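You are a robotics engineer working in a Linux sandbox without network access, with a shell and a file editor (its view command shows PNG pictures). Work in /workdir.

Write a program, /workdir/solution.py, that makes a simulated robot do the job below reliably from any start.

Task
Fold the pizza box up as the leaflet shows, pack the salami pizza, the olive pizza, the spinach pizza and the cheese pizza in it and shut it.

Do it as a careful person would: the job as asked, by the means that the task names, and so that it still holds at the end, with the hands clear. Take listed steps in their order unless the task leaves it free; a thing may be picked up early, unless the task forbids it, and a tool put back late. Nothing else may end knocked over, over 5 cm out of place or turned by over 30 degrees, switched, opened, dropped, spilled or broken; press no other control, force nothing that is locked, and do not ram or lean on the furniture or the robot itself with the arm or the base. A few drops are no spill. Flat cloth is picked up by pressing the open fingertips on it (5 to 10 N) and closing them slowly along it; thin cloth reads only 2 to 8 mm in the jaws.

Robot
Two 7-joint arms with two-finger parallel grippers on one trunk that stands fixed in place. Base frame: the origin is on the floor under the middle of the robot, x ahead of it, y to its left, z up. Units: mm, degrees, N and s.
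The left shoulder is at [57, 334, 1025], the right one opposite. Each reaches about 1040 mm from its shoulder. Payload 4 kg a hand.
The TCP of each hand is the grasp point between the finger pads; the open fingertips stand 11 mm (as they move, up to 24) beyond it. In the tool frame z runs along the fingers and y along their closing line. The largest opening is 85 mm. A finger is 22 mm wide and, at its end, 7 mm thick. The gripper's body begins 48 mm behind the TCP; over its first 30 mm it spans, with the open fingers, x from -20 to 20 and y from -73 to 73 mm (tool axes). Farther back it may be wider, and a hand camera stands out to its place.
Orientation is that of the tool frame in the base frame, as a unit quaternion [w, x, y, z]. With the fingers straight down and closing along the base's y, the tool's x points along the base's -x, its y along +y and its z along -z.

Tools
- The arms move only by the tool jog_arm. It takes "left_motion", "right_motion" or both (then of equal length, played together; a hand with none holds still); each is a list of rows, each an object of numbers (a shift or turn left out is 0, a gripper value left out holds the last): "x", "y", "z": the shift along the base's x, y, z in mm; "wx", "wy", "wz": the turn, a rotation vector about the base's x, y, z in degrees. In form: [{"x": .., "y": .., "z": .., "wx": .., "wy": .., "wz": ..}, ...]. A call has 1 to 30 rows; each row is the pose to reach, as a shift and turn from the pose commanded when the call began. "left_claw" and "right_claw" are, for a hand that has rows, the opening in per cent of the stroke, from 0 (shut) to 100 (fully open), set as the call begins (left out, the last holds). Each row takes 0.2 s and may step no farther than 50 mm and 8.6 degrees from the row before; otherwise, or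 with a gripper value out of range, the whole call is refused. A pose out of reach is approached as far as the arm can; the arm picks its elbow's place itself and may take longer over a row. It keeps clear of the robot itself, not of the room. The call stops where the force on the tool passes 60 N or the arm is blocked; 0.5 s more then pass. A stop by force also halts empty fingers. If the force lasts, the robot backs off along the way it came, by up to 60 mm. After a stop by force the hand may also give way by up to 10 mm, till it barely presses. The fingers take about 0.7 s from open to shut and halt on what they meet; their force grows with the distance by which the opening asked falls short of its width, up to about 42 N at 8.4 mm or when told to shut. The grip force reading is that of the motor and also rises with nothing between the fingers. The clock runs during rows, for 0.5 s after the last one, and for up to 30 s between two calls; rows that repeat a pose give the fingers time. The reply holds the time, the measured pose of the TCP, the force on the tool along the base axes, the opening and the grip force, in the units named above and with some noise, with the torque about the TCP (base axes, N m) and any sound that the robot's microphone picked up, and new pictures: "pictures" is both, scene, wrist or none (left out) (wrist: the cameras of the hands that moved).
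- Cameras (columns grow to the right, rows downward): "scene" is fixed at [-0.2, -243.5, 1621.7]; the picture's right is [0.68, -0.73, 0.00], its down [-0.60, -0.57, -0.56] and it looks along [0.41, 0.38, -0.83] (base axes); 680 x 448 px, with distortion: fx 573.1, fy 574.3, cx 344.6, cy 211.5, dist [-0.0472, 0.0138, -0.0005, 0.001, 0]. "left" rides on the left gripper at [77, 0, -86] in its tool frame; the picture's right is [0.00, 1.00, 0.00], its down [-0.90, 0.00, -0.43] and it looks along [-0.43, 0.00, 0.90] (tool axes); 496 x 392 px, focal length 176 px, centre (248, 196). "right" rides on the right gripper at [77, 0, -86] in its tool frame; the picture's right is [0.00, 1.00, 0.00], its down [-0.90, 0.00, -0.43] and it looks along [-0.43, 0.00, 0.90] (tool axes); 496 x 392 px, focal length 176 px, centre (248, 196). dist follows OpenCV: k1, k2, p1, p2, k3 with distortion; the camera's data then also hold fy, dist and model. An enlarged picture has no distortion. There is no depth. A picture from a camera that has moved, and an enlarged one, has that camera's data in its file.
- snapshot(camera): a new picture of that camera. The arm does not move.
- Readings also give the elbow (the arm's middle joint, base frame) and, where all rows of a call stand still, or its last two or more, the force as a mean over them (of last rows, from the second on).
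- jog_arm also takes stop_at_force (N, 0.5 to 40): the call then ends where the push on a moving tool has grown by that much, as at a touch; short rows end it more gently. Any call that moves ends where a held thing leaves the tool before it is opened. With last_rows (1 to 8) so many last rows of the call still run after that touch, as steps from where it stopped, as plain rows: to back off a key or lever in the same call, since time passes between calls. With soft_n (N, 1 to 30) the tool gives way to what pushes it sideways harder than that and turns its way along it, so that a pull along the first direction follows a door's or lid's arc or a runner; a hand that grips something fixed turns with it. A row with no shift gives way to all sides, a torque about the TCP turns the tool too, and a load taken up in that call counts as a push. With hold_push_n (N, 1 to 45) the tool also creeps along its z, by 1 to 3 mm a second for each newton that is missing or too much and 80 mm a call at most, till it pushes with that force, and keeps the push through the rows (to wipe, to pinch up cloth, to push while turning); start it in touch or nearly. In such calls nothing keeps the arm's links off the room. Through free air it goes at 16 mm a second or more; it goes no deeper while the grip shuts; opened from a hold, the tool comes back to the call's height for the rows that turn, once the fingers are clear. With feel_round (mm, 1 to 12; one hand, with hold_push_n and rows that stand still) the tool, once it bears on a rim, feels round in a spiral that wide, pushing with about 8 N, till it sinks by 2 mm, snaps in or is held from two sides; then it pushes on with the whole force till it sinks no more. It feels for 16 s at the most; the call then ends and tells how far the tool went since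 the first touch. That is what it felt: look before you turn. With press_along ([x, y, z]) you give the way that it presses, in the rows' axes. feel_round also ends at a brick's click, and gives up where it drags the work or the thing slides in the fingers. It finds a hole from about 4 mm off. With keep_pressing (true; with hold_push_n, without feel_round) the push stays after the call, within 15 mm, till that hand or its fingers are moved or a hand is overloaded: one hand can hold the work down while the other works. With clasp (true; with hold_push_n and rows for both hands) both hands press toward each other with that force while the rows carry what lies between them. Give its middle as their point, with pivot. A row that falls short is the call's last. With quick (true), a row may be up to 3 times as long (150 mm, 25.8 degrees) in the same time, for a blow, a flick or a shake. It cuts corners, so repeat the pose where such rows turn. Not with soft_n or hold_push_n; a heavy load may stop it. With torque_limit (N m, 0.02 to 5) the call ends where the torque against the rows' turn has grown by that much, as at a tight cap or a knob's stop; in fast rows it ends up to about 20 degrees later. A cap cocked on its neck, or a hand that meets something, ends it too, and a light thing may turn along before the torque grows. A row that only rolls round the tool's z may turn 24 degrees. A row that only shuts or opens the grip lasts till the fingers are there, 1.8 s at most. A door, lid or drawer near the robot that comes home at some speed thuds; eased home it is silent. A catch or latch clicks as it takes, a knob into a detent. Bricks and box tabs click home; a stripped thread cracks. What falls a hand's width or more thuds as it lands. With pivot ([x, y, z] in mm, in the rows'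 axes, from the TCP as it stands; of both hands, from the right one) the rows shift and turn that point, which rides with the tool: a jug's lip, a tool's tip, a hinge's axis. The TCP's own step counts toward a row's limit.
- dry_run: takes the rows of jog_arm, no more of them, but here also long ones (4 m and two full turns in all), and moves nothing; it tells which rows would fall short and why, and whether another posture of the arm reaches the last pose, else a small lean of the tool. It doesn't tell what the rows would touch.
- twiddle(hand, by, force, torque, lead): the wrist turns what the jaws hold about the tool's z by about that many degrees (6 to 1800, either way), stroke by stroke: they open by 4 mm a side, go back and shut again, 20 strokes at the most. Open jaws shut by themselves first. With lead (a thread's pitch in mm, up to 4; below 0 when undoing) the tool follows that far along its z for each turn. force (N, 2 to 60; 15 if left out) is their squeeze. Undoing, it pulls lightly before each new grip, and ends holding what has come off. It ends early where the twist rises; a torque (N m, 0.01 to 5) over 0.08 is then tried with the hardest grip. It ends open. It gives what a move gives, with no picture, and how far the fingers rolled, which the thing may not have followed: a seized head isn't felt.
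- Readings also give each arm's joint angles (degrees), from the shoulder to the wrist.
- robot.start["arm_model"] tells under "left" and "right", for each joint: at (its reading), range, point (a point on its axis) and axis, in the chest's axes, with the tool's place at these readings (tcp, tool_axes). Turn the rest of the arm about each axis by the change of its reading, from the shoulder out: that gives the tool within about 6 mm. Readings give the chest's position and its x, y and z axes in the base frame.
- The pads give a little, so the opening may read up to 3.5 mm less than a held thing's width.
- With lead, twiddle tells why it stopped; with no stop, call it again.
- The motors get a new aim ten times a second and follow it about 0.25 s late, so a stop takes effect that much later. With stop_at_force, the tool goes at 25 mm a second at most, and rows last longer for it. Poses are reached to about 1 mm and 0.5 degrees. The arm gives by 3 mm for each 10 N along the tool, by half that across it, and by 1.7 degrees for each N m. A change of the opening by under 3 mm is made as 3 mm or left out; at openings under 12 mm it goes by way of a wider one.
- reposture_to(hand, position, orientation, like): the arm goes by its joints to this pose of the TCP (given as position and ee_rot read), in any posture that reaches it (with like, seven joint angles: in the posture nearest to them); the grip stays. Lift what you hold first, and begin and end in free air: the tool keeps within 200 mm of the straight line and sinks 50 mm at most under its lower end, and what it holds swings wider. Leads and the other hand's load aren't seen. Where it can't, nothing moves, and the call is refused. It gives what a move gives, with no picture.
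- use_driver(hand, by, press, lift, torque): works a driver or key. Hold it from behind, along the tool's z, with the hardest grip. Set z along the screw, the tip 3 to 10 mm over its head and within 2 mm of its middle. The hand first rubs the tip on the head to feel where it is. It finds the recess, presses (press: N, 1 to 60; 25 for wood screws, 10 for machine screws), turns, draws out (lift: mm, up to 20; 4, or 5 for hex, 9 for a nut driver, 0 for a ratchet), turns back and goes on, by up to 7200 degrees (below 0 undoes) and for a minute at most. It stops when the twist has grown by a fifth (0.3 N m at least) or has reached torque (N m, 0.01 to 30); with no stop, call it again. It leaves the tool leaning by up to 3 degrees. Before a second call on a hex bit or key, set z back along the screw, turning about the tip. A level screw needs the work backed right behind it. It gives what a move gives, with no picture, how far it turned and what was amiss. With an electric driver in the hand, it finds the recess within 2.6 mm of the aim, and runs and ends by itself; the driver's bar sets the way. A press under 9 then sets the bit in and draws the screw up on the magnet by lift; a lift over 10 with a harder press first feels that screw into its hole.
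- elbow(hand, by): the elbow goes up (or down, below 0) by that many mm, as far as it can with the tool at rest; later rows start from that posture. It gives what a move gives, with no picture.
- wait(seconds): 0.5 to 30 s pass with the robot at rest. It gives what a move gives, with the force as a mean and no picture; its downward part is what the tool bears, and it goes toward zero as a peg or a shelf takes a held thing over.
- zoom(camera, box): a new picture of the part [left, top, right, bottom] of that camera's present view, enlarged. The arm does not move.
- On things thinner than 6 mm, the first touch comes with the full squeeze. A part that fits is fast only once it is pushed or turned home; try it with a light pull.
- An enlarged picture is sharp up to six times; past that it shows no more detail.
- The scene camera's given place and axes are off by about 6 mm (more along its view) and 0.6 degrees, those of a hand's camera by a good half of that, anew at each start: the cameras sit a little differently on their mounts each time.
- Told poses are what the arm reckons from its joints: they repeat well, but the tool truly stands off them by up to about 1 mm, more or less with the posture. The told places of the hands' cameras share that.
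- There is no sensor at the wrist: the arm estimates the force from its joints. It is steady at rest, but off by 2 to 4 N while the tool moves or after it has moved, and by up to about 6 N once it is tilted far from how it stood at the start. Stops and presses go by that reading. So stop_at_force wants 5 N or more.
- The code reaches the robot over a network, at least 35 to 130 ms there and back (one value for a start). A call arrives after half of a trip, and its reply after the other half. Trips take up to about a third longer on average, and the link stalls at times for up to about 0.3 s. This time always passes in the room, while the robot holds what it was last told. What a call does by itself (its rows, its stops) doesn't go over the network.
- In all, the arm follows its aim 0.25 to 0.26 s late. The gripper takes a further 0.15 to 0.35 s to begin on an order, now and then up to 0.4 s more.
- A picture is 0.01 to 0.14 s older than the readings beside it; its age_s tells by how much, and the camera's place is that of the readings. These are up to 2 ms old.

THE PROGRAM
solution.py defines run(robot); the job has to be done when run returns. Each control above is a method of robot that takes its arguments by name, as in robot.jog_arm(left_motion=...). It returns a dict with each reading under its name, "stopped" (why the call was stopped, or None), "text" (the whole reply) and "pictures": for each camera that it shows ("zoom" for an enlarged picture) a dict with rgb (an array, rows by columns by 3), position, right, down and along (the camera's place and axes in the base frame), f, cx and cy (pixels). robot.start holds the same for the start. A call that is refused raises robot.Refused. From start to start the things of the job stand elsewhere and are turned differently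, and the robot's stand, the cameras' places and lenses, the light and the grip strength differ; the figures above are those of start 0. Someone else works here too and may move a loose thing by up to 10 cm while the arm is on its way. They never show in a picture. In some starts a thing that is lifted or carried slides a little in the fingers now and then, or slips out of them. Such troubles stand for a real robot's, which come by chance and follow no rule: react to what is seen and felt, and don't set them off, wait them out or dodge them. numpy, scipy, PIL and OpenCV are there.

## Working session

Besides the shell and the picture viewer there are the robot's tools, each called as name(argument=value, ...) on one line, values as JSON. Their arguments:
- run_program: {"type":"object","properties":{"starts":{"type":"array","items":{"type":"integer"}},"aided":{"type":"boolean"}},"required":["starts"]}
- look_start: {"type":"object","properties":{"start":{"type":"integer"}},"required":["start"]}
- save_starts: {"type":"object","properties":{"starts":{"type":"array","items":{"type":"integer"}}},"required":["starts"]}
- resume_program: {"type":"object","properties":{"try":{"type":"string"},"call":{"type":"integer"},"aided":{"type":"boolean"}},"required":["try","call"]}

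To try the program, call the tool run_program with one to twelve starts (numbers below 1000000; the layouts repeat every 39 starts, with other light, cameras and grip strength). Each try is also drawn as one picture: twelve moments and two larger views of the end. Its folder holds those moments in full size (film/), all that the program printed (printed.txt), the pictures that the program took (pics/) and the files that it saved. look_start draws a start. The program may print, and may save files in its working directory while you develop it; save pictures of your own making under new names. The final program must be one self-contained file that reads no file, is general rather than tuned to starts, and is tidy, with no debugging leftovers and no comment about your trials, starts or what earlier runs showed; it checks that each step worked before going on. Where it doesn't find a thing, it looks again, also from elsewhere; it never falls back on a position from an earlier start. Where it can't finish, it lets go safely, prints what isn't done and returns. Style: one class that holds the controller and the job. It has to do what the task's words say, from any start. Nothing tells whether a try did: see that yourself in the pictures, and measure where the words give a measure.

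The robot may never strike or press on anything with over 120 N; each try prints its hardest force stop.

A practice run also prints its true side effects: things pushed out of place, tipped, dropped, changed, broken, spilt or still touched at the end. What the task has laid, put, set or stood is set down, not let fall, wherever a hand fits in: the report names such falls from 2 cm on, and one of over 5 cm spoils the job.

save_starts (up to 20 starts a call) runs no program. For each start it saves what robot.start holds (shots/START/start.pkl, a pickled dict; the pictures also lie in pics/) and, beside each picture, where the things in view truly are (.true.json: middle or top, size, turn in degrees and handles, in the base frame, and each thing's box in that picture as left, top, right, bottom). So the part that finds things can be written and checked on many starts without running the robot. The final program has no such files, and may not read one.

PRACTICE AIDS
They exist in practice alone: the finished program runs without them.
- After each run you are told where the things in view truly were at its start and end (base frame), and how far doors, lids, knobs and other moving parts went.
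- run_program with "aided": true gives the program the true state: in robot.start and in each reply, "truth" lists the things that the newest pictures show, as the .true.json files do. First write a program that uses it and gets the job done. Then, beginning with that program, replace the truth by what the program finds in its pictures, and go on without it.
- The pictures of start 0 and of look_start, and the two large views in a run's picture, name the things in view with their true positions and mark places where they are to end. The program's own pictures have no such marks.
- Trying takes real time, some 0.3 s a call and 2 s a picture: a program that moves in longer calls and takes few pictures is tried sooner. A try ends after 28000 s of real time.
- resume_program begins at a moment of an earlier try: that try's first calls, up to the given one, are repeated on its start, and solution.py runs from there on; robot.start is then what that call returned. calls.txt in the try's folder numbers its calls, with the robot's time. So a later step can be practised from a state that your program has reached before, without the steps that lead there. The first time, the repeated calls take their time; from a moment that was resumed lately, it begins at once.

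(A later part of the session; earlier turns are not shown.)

View /workdir/tmp/a.png

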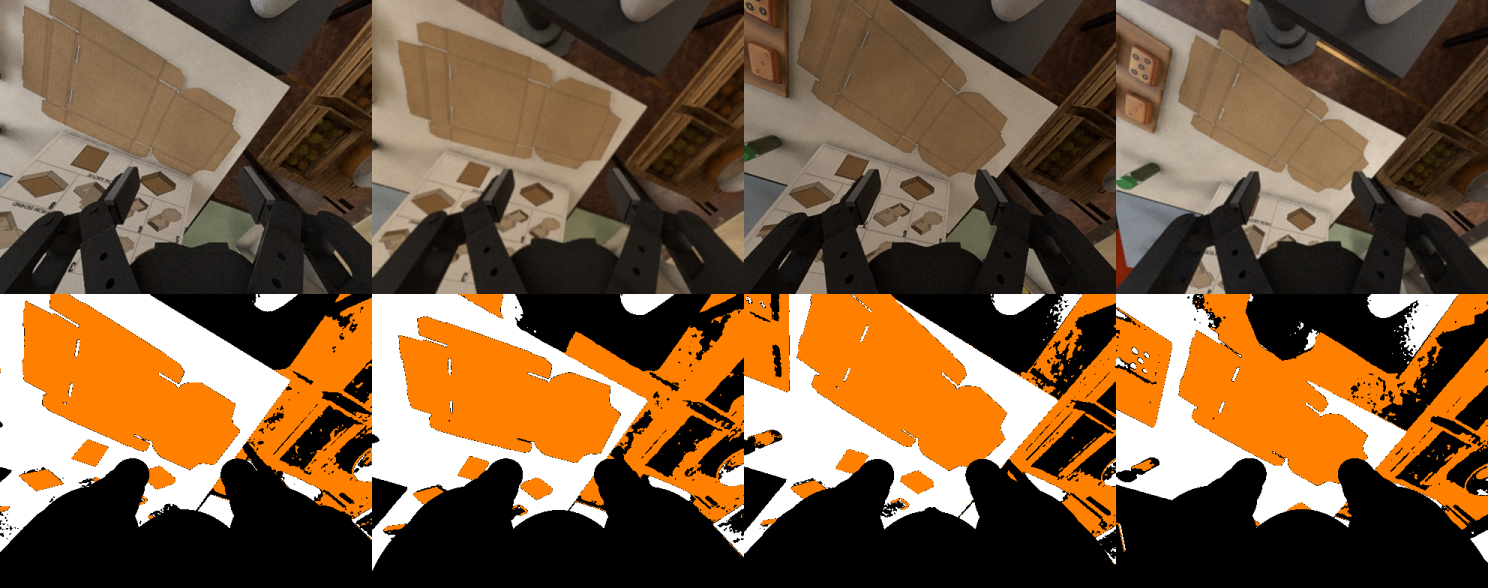

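```bash
cd /workdir && wc -l src/*.py
```

```text
   71 src/a_head.py
  189 src/b_motion.py
   12 src/build.py
  185 src/c_vision.py
  134 src/d_survey.py
   93 src/e_track.py
  211 src/f_fold.py
  250 src/g_pizza.py
  140 src/h_job.py
   92 src/z_dev.py
 1377 total
```

```bash
cd /workdir && cat src/a_head.py src/b_motion.py
```

```text
"""Folds a pizza box blank, packs four pizzas in it and shuts it.

Box frame: the origin is on the table under the middle of the base panel, v runs toward
the lid, u across the blank (away from the robot) and w up. Units: mm, degrees, N, s.

A stance is [x, y, z, yaw, lean x, lean y]: the place of the shut fingertips, the turn of
the hand about its fingers and the way that the fingers lean from straight down.
"""
import contextlib
import re
from functools import partial

import cv2
import numpy as np
from scipy.spatial.transform import Rotation

HANDS = ("left", "right")
DOWN = Rotation.from_quat([0, 1, 0, 0])
TIP = 24.0  # from the TCP to the end of the shut fingers
WRIST = 334.0  # from the end of the shut fingers to the wrist
CARD = 3.0
WORK_YAW = {"left": 270, "right": -90}  # fingers close along u, cameras on the lid's side
WORK_LEAN = {"left": -1, "right": 1}  # each hand leans in along v from its own side
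OTHER = {"left": "right", "right": "left"}
POSTURES = {"left": ((350, 280, 1000, 25, 0, 0), [-40, 20, -55, 108, 17, 72, 135]),
            "right": ((350, -130, 1000, -10, 0, 0), [-5, 20, -55, 100, 17, 72, 120])}
DRAG_SPOTS = {"left": (0, 250), "right": (0, 0)}

PIZZAS = ("salami", "olive", "spinach", "cheese")
PIZZA = np.array([71.0, 51.0])
CHEESE = np.array([62.0, 44.5])
CHEESE_HEIGHT = 16.0
BOARD = 10.0
CARRY = 68.0  # the fingertips' height at which a held pizza clears the walls
SLOTS = ((36, 42), (-36, 42), (36, -36), (-36, -36))

# The blank. Name: (parent, a point on the crease, way from the crease, convex outline).
SIDE = [(91.5, -93.2), (139.6, -93.2), (139.6, 93.2), (91.5, 93.2)]
FRONT_EAR = [(94.6, -93.2), (137.6, -93.2), (137.6, -132), (128, -152), (94.6, -152)]
BACK_EAR = [(94.6, 93.2), (137.6, 93.2), (137.6, 128), (128, 148), (94.6, 148)]
WING = [(87.4, 151), (97, 155), (108, 165), (118, 178), (127.2, 195), (127.2, 306), (87.4, 321)]
MIRROR = np.array([-1, 1])
PANELS = {
    "base": (None, (0, 0), (0, 1), [(-91.5, -96.6), (91.5, -96.6), (91.5, 96.6), (-91.5, 96.6)]),
    "near side": ("base", (-91.5, 0), (-1, 0), MIRROR * SIDE),
    "far side": ("base", (91.5, 0), (1, 0), SIDE),
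    "near front ear": ("near side", (0, -93.2), (0, -1), MIRROR * FRONT_EAR),
    "far front ear": ("far side", (0, -93.2), (0, -1), FRONT_EAR),
    "near back ear": ("near side", (0, 93.2), (0, 1), MIRROR * BACK_EAR),
    "far back ear": ("far side", (0, 93.2), (0, 1), BACK_EAR),
    "front wall": ("base", (0, -96.6), (0, -1), [(-93, -96.6), (93, -96.6), (93, -144.7), (-93, -144.7)]),
    "wall top": ("front wall", (0, -144.7), (0, -1), [(-88, -144.7), (88, -144.7), (88, -151.3), (-88, -151.3)]),
    "inner wall": ("wall top", (0, -151.3), (0, -1), [(-88, -151.3), (88, -151.3), (85.5, -197), (-85.5, -197)]),
    "near tab": ("inner wall", (0, -197), (0, -1), [(-67, -197), (-33, -197), (-34, -200), (-66, -200)]),
    "far tab": ("inner wall", (0, -197), (0, -1), [(67, -197), (33, -197), (34, -200), (66, -200)]),
    "back wall": ("base", (0, 96.6), (0, 1), [(-91.5, 96.6), (91.5, 96.6), (91.5, 144.7), (-91.5, 144.7)]),
    "lid": ("back wall", (0, 144.7), (0, 1), [(-87.4, 144.7), (87.4, 144.7), (87.4, 328), (-87.4, 328)]),
    "near wing": ("lid", (-87.4, 0), (-1, 0), MIRROR * WING),
    "far wing": ("lid", (87.4, 0), (1, 0), WING),
    "flap": ("lid", (0, 328), (0, 1), [(-82, 328), (82, 328), (71, 368), (-71, 368)]),
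}
LID_SHAPES = [{"back wall": wall, "lid": lid, "flap": flap}  # shut, and the ways in which it springs open
              for wall, lid, flap in ((88, 93, 86), (88, 48, 65), (50, 48, 65))]

# Places in the estimate: the box's pose, its fold angles and the hand cameras' mounting errors.
X, Y, Z, YAW = range(4)
FOLD = {name: 4 + i for i, name in enumerate(PANELS)}
MOUNT = {hand: slice(4 + len(PANELS) + 6 * i, 10 + len(PANELS) + 6 * i) for i, hand in enumerate(HANDS)}


class PizzaBoxJob:
    # ---------------------------------------------------------------- the arms

    def __init__(self, robot):
        self.robot = robot
        self.reply = robot.start
        self.rims = self.trace_rims()
        self.estimate = np.zeros(MOUNT["right"].stop)
        self.place = None  # where the box is to lie
        self.board = None  # the x of the first work place and the y of the board's edge
        self.pizzas = []  # the poses of the pizzas that were seen lately
        self.packed = 0
        self.holder = None  # the hand that pins the card
        self.load = None  # how the right hand holds a pizza
        self.clicks = 0
        self.aim = {hand: np.zeros(6) for hand in HANDS}
        for hand in HANDS:
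            self.aim[hand] = self.stance(hand)

    @staticmethod
    def direction(angle):
        return np.array([np.cos(np.radians(angle)), np.sin(np.radians(angle))])

    @staticmethod
    def orientation(stance):
        lean = Rotation.from_rotvec([stance[5], -stance[4], 0], degrees=True)
        return lean * Rotation.from_euler("z", stance[3], degrees=True) * DOWN

    @staticmethod
    def shortening(opening):
        """How far the fingertips stand back from where they are when shut."""
        return np.interp(opening, [0, 20, 42, 65, 85], [0, 0.3, 2.4, 6.8, 13])

    def tcp(self, stance):
        return stance[:3] - self.orientation(stance).apply([0, 0, TIP])

    def stance(self, hand):
        """The measured stance of a hand."""
        turn = Rotation.from_quat(np.roll(self.reply[hand + "_ee_rot"], -1))
        fingers = turn.apply([0, 0, 1])
        level = np.hypot(*fingers[:2])
        lean = fingers[:2] / max(level, 1e-9) * np.degrees(np.arctan2(level, -fingers[2]))
        yaw = (self.orientation([0, 0, 0, 0, *lean]).inv() * turn).as_rotvec(degrees=True)[2] * -1
        yaw += 360 * round((self.aim[hand][3] - yaw) / 360)
        return np.r_[self.reply[hand + "_position"] + fingers * TIP, yaw, lean]

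    def arm_spheres(self):
        """Spheres (middle, radius) that cover both hands and forearms."""
        for hand in HANDS:
            stance, half = self.stance(hand), self.reply[hand + "_opening"] / 2
            end = self.shortening(2 * half)
            parts = [((0, side * (half + out), -end - back), radius) for side in (-1, 1)
                     for out, back, radius in ((4, 6, 15), (5, 20, 16), (7, 34, 18), (14, 50, 22))]
            parts += [((0, side * (half / 2 + 28), -75), 26) for side in (-1, 1)]
            parts += [((0, 0, -back), radius) for back, radius in
                      ((92, 32), (130, 48), (170, 58), (215, 55), (260, 55), (300, 55), (WRIST, 62))]
            parts += [((84, 0, -128), 30), ((60, 0, -184), 55)]
            turn = self.orientation(stance)
            for place, radius in parts:
                yield stance[:3] + turn.apply(place), radius
            for middle in np.linspace(stance[:3] - turn.apply([0, 0, WRIST]), self.reply[hand + "_elbow"], 7):
                yield middle, 62

    def turn(self):
        """The matrix that turns box directions into base directions."""
        return Rotation.from_euler("z", self.estimate[YAW], degrees=True).as_matrix()

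    def at(self, u, v, w, yaw, lean=(0, 0)):
        """The stance for a place, a yaw and a lean in the box frame."""
        turn = self.turn()
        return np.r_[self.estimate[:3] + turn @ (u, v, w), yaw + self.estimate[YAW], turn[:2, :2] @ lean]

    def in_box(self, point):
        return (point[:3] - self.estimate[:3]) @ self.turn()

    def force(self, hand):
        return self.reply[hand + "_wrist_force"] @ self.turn()

    def by_corner(self, stance, opening, offset=0.0, toward=(1, 0)):
        """The stance that puts a finger's lowest corner, offset along the closing line, on that place."""
        turn = self.orientation(stance)
        side = np.sign(turn.apply([0, 1, 0]) @ self.turn() @ (*toward, 0))
        lowest = -11 * np.clip(20 * turn.apply([1, 0, 0])[2], -1, 1)
        return stance - np.r_[turn.apply([lowest, side * offset, -self.shortening(opening)]), 0, 0, 0]

    def reaches(self, hand, stance):
        """Whether the wrist is neither too near to the shoulder in that stance, nor too far from it."""
        shoulder = np.add(self.reply["chest position"], (57, -334 * WORK_LEAN[hand], 0))
        return 258 < np.linalg.norm(stance[:3] - self.orientation(stance).apply([0, 0, WRIST]) - shoulder) < 720

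    def least_lean(self, hand, lean, *places):
        """The least lean, from a given one on, with which a hand reaches places in the box frame."""
        while lean < 32 and not all(self.reaches(hand, self.at(*place, 0, (0, lean * WORK_LEAN[hand])))
                                    for place in places):
            lean += 2
        return lean

    def rows(self, start, way, step):
        """Splits a way (stations by hands by stance) into rows that the arms accept."""
        found = []
        for end in way:
            change = end - start
            far = max(np.linalg.norm(change[:, :3], axis=1).max(),
                      *(np.linalg.norm(self.tcp(b) - self.tcp(a)) for a, b in zip(start, end)))
            count = int(max(far / step, np.linalg.norm(change[:, 3:], axis=1).max() / 7.5) - 1e-6) + 1
            found += list(np.linspace(start, end, count + 1)[1:])
            start = end
        return np.array(found)

    def move_both(self, ways, openings=None, step=40, **options):
        """Takes the hands through their stances together. Tells whether a touch ended it."""
        hands = list(ways)
        count = max(map(len, ways.values()))
        way = np.array([[ways[hand][min(i, len(ways[hand]) - 1)] for hand in hands] for i in range(count)], float)
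        claws = {hand + "_claw": min(opening / 0.85, 100) for hand, opening in (openings or {}).items()}
        while len(way):
            start = np.array([self.aim[hand] for hand in hands])
            way = self.rows(start, way, step)
            sent = way[:min(30, np.sum(np.cumprod(np.abs(way - start)[:, :, 3].max(1) < 160)))]
            motions = {}
            for i, hand in enumerate(hands):
                origin, back = self.tcp(start[i]), self.orientation(start[i]).inv()
                motions[hand + "_motion"] = [
                    dict(zip(("x", "y", "z", "wx", "wy", "wz"),
                             np.r_[self.tcp(row) - origin,
                                   (self.orientation(row) * back).as_rotvec(degrees=True)].tolist()))
                    for row in sent[:, i]]
            self.reply = self.robot.jog_arm(**motions, **claws, **options)
            self.listen()
            stop = self.reply["stopped"]
            short = "out of reach" in self.reply["text"]
            row = re.search(r"stopped in row (\d+)", self.reply["text"])
            done = min(int(row.group(1)), len(sent)) if stop and row else len(sent)
            for i, hand in enumerate(hands):
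                self.aim[hand] = sent[done - 1, i]
                if stop or short or "hold_push_n" in options:
                    self.aim[hand] = self.stance(hand)
            if short:
                raise RuntimeError("a stance was out of reach")
            if stop and "as much as was asked" in stop:
                return True
            if stop and "left the tool" not in stop:
                raise RuntimeError("a move was stopped: " + stop)
            way = way[done:] if not stop or done < len(way) else way[-1:]
        return False

    def move(self, hand, *way, opening=None, **options):
        return self.move_both({hand: way}, None if opening is None else {hand: opening}, **options)

    def shift(self, hand, *offsets, **options):
        """Moves a hand by offsets in the box frame, all from where it is now."""
        turn = self.turn()
        return self.move(hand, *[self.aim[hand] + np.r_[turn @ offset, 0, 0, 0] for offset in offsets], **options)

    def press(self, hand, force, way=(0, 0, -1), rows=6, **options):
        """Lets a hand creep along a box direction till it pushes with that force."""
        self.move(hand, *[self.aim[hand]] * rows, hold_push_n=force,
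                  press_along=(self.turn() @ way).tolist(), **options)

    def wait(self, seconds):
        self.reply = self.robot.wait(seconds=seconds)
        self.listen()

    def listen(self):
        self.clicks += sum(line.count("click") for line in self.reply["text"].splitlines() if "heard" in line)

    def take_postures(self):
        """Brings both arms into the posture with the elbow up and outward, which has the turns to spare."""
        for hand in HANDS:
            x, y, _, *angles = self.aim[hand]
            with contextlib.suppress(RuntimeError):
                self.move(hand, (min(x, 420), y, 1060, *angles), opening=85)
        for hand, (stance, joints) in POSTURES.items():
            self.reply = self.robot.reposture_to(
                hand=hand, position=self.tcp(np.array(stance, float)).tolist(), like=joints,
                orientation=np.roll(self.orientation(stance).as_quat(), 1).tolist())
            self.aim[hand] = np.array(stance, float)
        self.settle(*HANDS)

    def settle(self, *hands):
        """Waits till the hands rest in free air, and aims on from where they are."""
        self.wait(0.5)
        for hand in hands:
            self.aim[hand] = self.stance(hand)

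    def look(self, *hands):
        """Views from hands that stand in free air."""
        self.settle(*hands)
        return [self.make_view(hand, self.robot.snapshot(camera=hand)["pictures"][hand]) for hand in hands]
```

```bash
cd /workdir && cat src/c_vision.py src/d_survey.py
```

```text
    # ---------------------------------------------------------------- seeing the box

    def make_view(self, hand, picture):
        """A picture with its camera and with each pixel judged as card, table or neither."""
        rgb = picture["rgb"].astype(np.float32) + 1
        rows, columns = np.indices(rgb.shape[:2])
        axes = np.array([picture[key] for key in ("right", "down", "along")], float)
        centre = np.array([picture["cx"], picture["cy"]]) - 0.5
        rays = np.dstack([columns - centre[0], rows - centre[1], np.full(rows.shape, picture["f"])]) @ axes
        rays = (rays / np.linalg.norm(rays, axis=2, keepdims=True)).astype(np.float32)
        free = np.ones(rows.shape, bool)
        for middle, radius in self.arm_spheres():
            way = (middle - picture["position"]).astype(np.float32)
            if way @ way > radius ** 2:
                free &= rays @ way < np.sqrt(way @ way - radius ** 2)
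        smooth = cv2.GaussianBlur(rgb, (0, 0), 0.8)
        blue = smooth[..., 2]
        pale = blue >= np.percentile(blue[free], 88)
        white = np.median(smooth[pale & free], axis=0)
        shade = smooth / white
        tint = 1 - shade[..., 2] / shade[..., 0]
        card = free & (tint > 0.24) & (tint < 0.7) & (shade[..., 0] > 0.25)
        table = free & (tint < 0.2) & (tint > -0.15) & (shade[..., 0] > 0.4)
        return {"hand": hand, "position": np.array(picture["position"], float), "axes": axes,
                "f": picture["f"], "centre": centre, "colour": rgb / white, "free": free,
                "brown": rgb[..., 0] / white[0] - rgb[..., 2] / white[2],
                "kind": card.astype(np.float32) - table}

    @staticmethod
    def project(view, points, estimate):
        """Pixels and depths of points in the base frame."""
        mount = estimate[MOUNT[view["hand"]]]
        seen = (points - view["position"]) @ view["axes"].T - mount[:3]
        seen = seen + np.cross(np.radians(mount[3:]), seen)
        depth = seen[..., 2]
        return seen[..., :2] / np.maximum(depth, 1)[..., None] * view["f"] + view["centre"], depth

    @staticmethod
    def sample(image, pixels):
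        """The image at a two-dimensional array of pixels; zero outside of it."""
        return cv2.remap(image, pixels.astype(np.float32), None, cv2.INTER_LINEAR)

    @staticmethod
    def placements(estimate):
        """For each panel the matrix that takes its place in the flat blank to the base frame."""
        cos, sin = np.cos(np.radians(estimate)), np.sin(np.radians(estimate))
        placed = {None: np.array([[cos[YAW], -sin[YAW], 0, estimate[X]], [sin[YAW], cos[YAW], 0, estimate[Y]],
                                  [0, 0, 1, estimate[Z]], [0, 0, 0, 1]])}
        for name, (parent, crease, (du, dv), _) in PANELS.items():
            spin = np.array([[0, 0, -du], [0, 0, -dv], [du, dv, 0]])
            fold = np.eye(4)
            fold[:3, :3] += sin[FOLD[name]] * spin + (1 - cos[FOLD[name]]) * spin @ spin
            fold[:3, 3] = (np.eye(3) - fold[:3, :3]) @ (*crease, CARD / 2)
            placed[name] = placed[parent] @ fold
        return np.array([placed[name] for name in PANELS])[:, :3]

    @staticmethod
    def trace_rims():
        """Points along both faces' edges of all panels: panel numbers, places and directions."""
        found = []
        for number, (*_, outline) in enumerate(PANELS.values()):
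            for start, end in zip(np.array(outline, float), np.roll(outline, -1, axis=0)):
                length = np.linalg.norm(end - start)
                for share in np.linspace(0, 1, int(length / 4) + 2)[:-1]:
                    for w in (0, CARD):
                        found.append([number, *(start + share * (end - start)), w, 1,
                                      *(end - start) / length, 0, 0, share > 0])
        found = np.array(found)
        return {"panel": found[:, 0].astype(int), "place": found[:, 1:5], "along": found[:, 5:9],
                "straight": found[:, 9] > 0}

    def rim_points(self, estimate, chosen=slice(None), step=0.0):
        """The chosen rim points in the base frame, moved by step along their edges."""
        places = self.rims["place"][chosen] + step * self.rims["along"][chosen]
        return np.einsum("nij,nj->ni", self.placements(estimate)[self.rims["panel"][chosen]], places)

    def draw(self, view, estimate, scale=1):
        """The silhouette that the box would have in a view."""
        pixels, depth = self.project(view, self.rim_points(estimate), estimate)
        mask = np.zeros(np.multiply(view["kind"].shape, scale), np.uint8)
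        fine = np.round(((pixels + 0.5) * scale - 0.5) * 16).astype(np.int32)
        for number in range(len(PANELS)):
            corners = fine[(self.rims["panel"] == number) & (depth > 25)]
            if len(corners) > 2:
                cv2.fillConvexPoly(mask, cv2.convexHull(corners), 1, shift=4)
        return mask

    def contour(self, view, estimate):
        """The rim points on that silhouette: their numbers, pixels and outward normals."""
        pixels, depth = self.project(view, self.rim_points(estimate), estimate)
        along = self.project(view, self.rim_points(estimate, step=0.5), estimate)[0] - pixels
        normals = along[:, ::-1] * MIRROR / (np.linalg.norm(along, axis=1, keepdims=True) + 1e-9)
        ahead = pixels[:, None] + normals[:, None] * np.array([-5, -3, -0.6, 0.6, 3, 5])[:, None]
        covered = self.sample(self.draw(view, estimate, 4), (ahead + 0.5) * 4 - 0.5) > 0
        forward = covered[:, 1:3].all(1) & ~covered[:, 3:].any(1)
        backward = covered[:, 3:5].all(1) & ~covered[:, :3].any(1)
        inside = ((pixels > 6) & (pixels < np.array(view["kind"].shape[::-1]) - 7)).all(1)
        chosen = np.flatnonzero((forward | backward) & inside & (depth > 40) & self.rims["straight"])
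        if len(chosen):
            chosen = chosen[self.sample(view["free"].astype(np.uint8), ahead[chosen]).all(1)]
        return chosen, pixels[chosen], normals[chosen] * np.where(forward[chosen], 1, -1)[:, None]

    def find_edges(self, view, estimate, reach):
        """Where card turns into table within reach pixels of the silhouette."""
        chosen, pixels, normals = self.contour(view, estimate)
        if len(chosen) == 0:
            return chosen, pixels, normals, 0
        offsets = np.arange(-reach - 2.5, reach + 2.6, 0.5)
        line = pixels[:, None] + normals[:, None] * offsets[:, None]
        sideways = (normals[:, ::-1] * MIRROR)[:, None]
        brown = sum(self.sample(view["brown"], line + k * sideways) for k in (-1, 0, 1))
        kind = self.sample(view["kind"], line)
        drop = brown[:, 3:-7] - brown[:, 7:-3]
        clean = (kind[:, :-10] > 0.5) & (kind[:, 10:] < -0.5)
        best = np.argmax(np.where(clean, drop, 0), axis=1)
        rows = np.arange(len(best))
        found = clean[rows, best] & (best > 0) & (best < drop.shape[1] - 1)
        before, peak, after = (drop[rows, np.clip(best + k, 0, drop.shape[1] - 1)] for k in (-1, 0, 1))
        found &= (peak >= before) & (peak >= after) & (peak > 0.1)
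        shift = offsets[best + 5] + 0.25 * (after - before) / np.maximum(2 * peak - before - after, 1e-6)
        edges = pixels + normals * shift[:, None]
        return chosen[found], edges[found], normals[found], len(chosen)

    def fit(self, views, estimate, spread, reaches=(9, 5, 3, 3)):
        """Fits the entries that have a spread to the edges in the views.

        Gives the new estimate, its standard errors and the share of the silhouette that was met.
        """
        free = np.flatnonzero(spread)
        prior, estimate = estimate, estimate.copy()
        for reach in reaches:
            edges = [self.find_edges(view, estimate, reach) for view in views]

            def misses(trial):
                return np.concatenate([
                    ((self.project(view, self.rim_points(trial, chosen), trial)[0] - pixels) * normals).sum(1)
                    for view, (chosen, pixels, normals, _) in zip(views, edges)])

            miss = misses(estimate)
            slopes = np.array([(misses(estimate + 0.01 * unit) - miss) * 100
                               for unit in np.eye(len(estimate))[free]]).T
            change = np.zeros(len(free))
            for scale in np.geomspace(reach, max(reach / 6, 0.5), 5):
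                weighted = slopes.T / (1 + ((miss + slopes @ change) / scale) ** 2) ** 2
                information = weighted @ slopes + np.diag(spread[free] ** -2)
                change = -np.linalg.solve(information, weighted @ miss + (estimate - prior)[free] / spread[free] ** 2)
            estimate[free] += change
        errors = np.zeros(len(estimate))
        errors[free] = np.sqrt(np.diag(np.linalg.inv(information)))
        met = np.sum(np.abs(misses(estimate)) < 1.2)
        return estimate, errors, met / max(sum(edge[3] for edge in edges), 60)

    def search(self, views, estimate, span, turn):
        """The likeliest poses of the box within span and turn of the estimate, from its colour."""
        steps = np.arange(-span, span + 1, 10.0)
        shifts = np.stack(np.meshgrid(steps, steps, [0.0]), -1).reshape(-1, 3)
        middle = estimate[:3]
        poses, scores = [], []
        for yaw in np.arange(-turn, turn + 1, 3.0):
            turned = estimate.copy()
            turned[YAW] += yaw
            score = 0
            for view in views:
                points, signs = self.probes(view, turned)
                pixels = self.project(view, shifts[:, None] + points, estimate)[0]
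                score = score + self.sample(view["kind"], pixels) @ signs
            for best in np.argsort(-score)[:1]:
                poses.append(np.r_[middle + shifts[best], turned[YAW:]])
                scores.append(score[best])
        return [poses[i] for i in np.argsort(scores)[::-1][:3]]

    def probes(self, view, estimate):
        """Points that should show card (sign 1) or table (sign -1) along the box's outline."""
        points = self.rim_points(estimate)[::6]
        along = self.rim_points(estimate, step=1.0)[::6] - points
        across = np.cross(along, points - view["position"])
        flat = np.abs(across[:, 2]) < 0.9 * np.linalg.norm(across, axis=1)
        across[:, 2] *= ~flat
        across /= np.linalg.norm(across, axis=1, keepdims=True) + 1e-9
        near = points[:, None] + across[:, None] * np.array([-16, -7, 7, 16])[:, None]
        wide = dict(view, f=view["f"] / 4, centre=view["centre"])
        covered = self.sample(self.draw(wide, estimate, 2), (self.project(wide, near, estimate)[0] + 0.5) * 2 - 0.5) > 0
        outer = (covered[:, :2].all(1) & ~covered[:, 2:].any(1)) | (covered[:, 2:].all(1) & ~covered[:, :2].any(1))
        return near[outer].reshape(-1, 3), np.where(covered[outer], 1.0, -1.0).ravel()

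    # ---------------------------------------------------------------- finding and placing the blank

    def spread(self, pose=(20, 20, 0, 6), mounts=False):
        """How far each entry of the estimate is expected to be off; zero holds it fixed."""
        spread = np.zeros(len(self.estimate))
        spread[:4] = pose
        for hand in HANDS if mounts else ():
            spread[MOUNT[hand]] = 4, 4, 4, 0.4, 0.4, 0.4
        return spread

    def find_blank(self):
        """Looks for the blank from above, from one place after another."""
        for offset in ((0, 0, 0), (70, -120, 80), (20, 120, 80)):
            self.move_both({hand: [np.add(stance, (*offset, 0, 0, 0))] for hand, (stance, _) in POSTURES.items()},
                           {hand: 85 for hand in HANDS})
            views = self.look(*HANDS)
            for level in (740, 700, 780):
                self.estimate[:4] = 440, 180, level, 0
                guesses = self.search(views, self.estimate, 220, 42)
                estimate, _, share = max((self.fit(views, guess, self.spread((30, 30, 30, 10), mounts=True))
                                          for guess in guesses), key=lambda result: result[2])
                if share > 0.6:
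                    self.estimate = estimate
                    return views
        raise RuntimeError("the blank was not found")

    def calibrate(self, views, table=None):
        """Fits both cameras' mounting errors and the blank's pose to views from several sides."""
        prior = self.estimate.copy()
        prior[MOUNT["left"].start:] = 0
        if table is not None:
            prior[Z] = table
        spread = self.spread((30, 30, 30 if table is None else 0.1, 10), mounts=True)
        self.estimate = self.fit(views, prior, spread, (14, 9, 5, 3, 3))[0]
        still = self.spread((1e-3, 1e-3, 0, 1e-3))
        return all(self.fit([view], self.estimate, still, (3,))[2] > 0.6 for view in views)

    def survey(self):
        """Finds the blank, calibrates the cameras on it and feels the table's height."""
        for _ in range(4):
            above = self.find_blank()
            self.move_both({"left": [self.at(-60, 230, 190, 160)], "right": [self.at(-30, -120, 150, 0)]})
            views = above + self.look(*HANDS)
            self.hover()
            views += self.look(*HANDS)
            if not self.calibrate(views):
                continue
            table = self.touch_down()
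            if self.calibrate(views, table):
                return above
            self.lift_off()
        raise RuntimeError("the blank did not keep still for the cameras")

    def resting(self, hand, spot, w=CARD, lean=30):
        """The stance in which a hand bears on the card at a spot, leaning in from its own side."""
        return self.by_corner(self.at(*spot, w, WORK_YAW[hand], (0, lean * WORK_LEAN[hand])), 20)

    def hover(self):
        self.move_both({hand: [self.resting(hand, spot, 130)] for hand, spot in DRAG_SPOTS.items()},
                       {hand: 20 for hand in HANDS})

    def touch_down(self):
        """Sets both hands on the card, ready to slide it. Gives the table's height as felt."""
        self.move_both({hand: [self.resting(hand, spot, 60)] for hand, spot in DRAG_SPOTS.items()})
        for hand, spot in DRAG_SPOTS.items():
            if not self.move(hand, self.resting(hand, spot, -15), step=5, stop_at_force=8):
                raise RuntimeError("no card was felt under the %s hand" % hand)
        self.move_both({hand: [self.aim[hand]] * 4 for hand in HANDS}, hold_push_n=22, press_along=[0, 0, -1])
        return self.estimate[Z] + 0.3 + np.mean([self.stance(hand)[2] - self.resting(hand, spot)[2]
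                                                 for hand, spot in DRAG_SPOTS.items()])

    def lift_off(self):
        self.move_both({hand: [self.aim[hand] + (0, 0, rise, 0, 0, 0) for rise in (25, 25, 130)] for hand in HANDS})

    def free_table(self, views, xs, ys):
        """For a grid on the table: in how many views a cell is seen, and in how many it is bare."""
        grid = np.stack(np.meshgrid(xs, ys, [self.estimate[Z]], indexing="ij"), -1)[:, :, 0]
        seen = bare = 0
        for view in views:
            pixels = self.project(view, grid, self.estimate)[0]
            box = cv2.dilate(self.draw(view, self.estimate), np.ones((7, 7), np.uint8)) > 0
            clear = self.sample((view["free"] & ~box).astype(np.float32), pixels) > 0.99
            seen, bare = seen + clear, bare + (clear & (self.sample(view["kind"], pixels) < -0.5))
        return seen, bare

    def choose_place(self, views):
        """Where the blank is to be folded: square to the table's near edge and clear of the board."""
        x, y = self.estimate[:2]
        xs = np.arange(x - 330, x, 2.0)
        seen, bare = self.free_table(views, xs, np.arange(y - 250, y + 300, 4.0))
        table = bare.sum(1) > 0.5 * np.maximum(seen.sum(1), 10)
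        if not table.any():
            raise RuntimeError("the table's edge was not found")
        x = xs[table].min() + 158
        ys = np.arange(y - 400, y - 120, 2.0)
        seen, bare = self.free_table(views, np.arange(x - 110, x + 110, 3.0), ys)
        taken = ((seen > 0) & (bare == 0)).sum(0) > 5
        self.board = x, ys[taken].max() if taken.any() else y - 285
        self.place = x, self.board[Y] + 285

    def misplaced(self, distance, angle):
        return np.hypot(*(self.estimate[:2] - self.place)) > distance or abs(self.estimate[YAW]) > angle

    def place_box(self, touching=False):
        """Slides the box till it lies at its place, square to the robot."""
        for attempt in range(5):
            if attempt or not touching:
                self.hover()
                self.locate("left")
                self.touch_down()
            self.slide(*self.place)
            self.locate("left")
            if not self.misplaced(9 + 2 * attempt, 2 + attempt / 2):
                return
        raise RuntimeError("the box would not slide into place")

    def slide(self, x, y):
        """Drags the box with both hands. They aim past the goal, since arms and pads give."""
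        start = self.estimate[:4].copy()
        change = np.array([x, y, start[Z], 0]) - start
        change[:2] *= 1.04 + 6 / max(np.hypot(*change[:2]), 6)
        change[YAW] *= 1.25 + 3 / max(abs(change[YAW]), 1)
        held = {hand: (self.in_box(self.aim[hand]), self.aim[hand][3] - start[YAW],
                       self.aim[hand][4:] @ self.turn()[:2, :2]) for hand in HANDS}
        ways = {hand: [] for hand in HANDS}
        for share in np.linspace(0, 1, 9)[1:]:
            self.estimate[:4] = start + change * share
            if change[Y] > 0:
                self.estimate[Y] = start[Y] + change[Y] * min(2 * share, 1)
            for hand, (place, yaw, lean) in held.items():
                ways[hand].append(self.at(*place, yaw, lean))
        self.move_both({hand: way + way[-1:] for hand, way in ways.items()}, step=10)
        self.estimate[[X, Y, YAW]] = x, y, 0
        self.lift_off()
```

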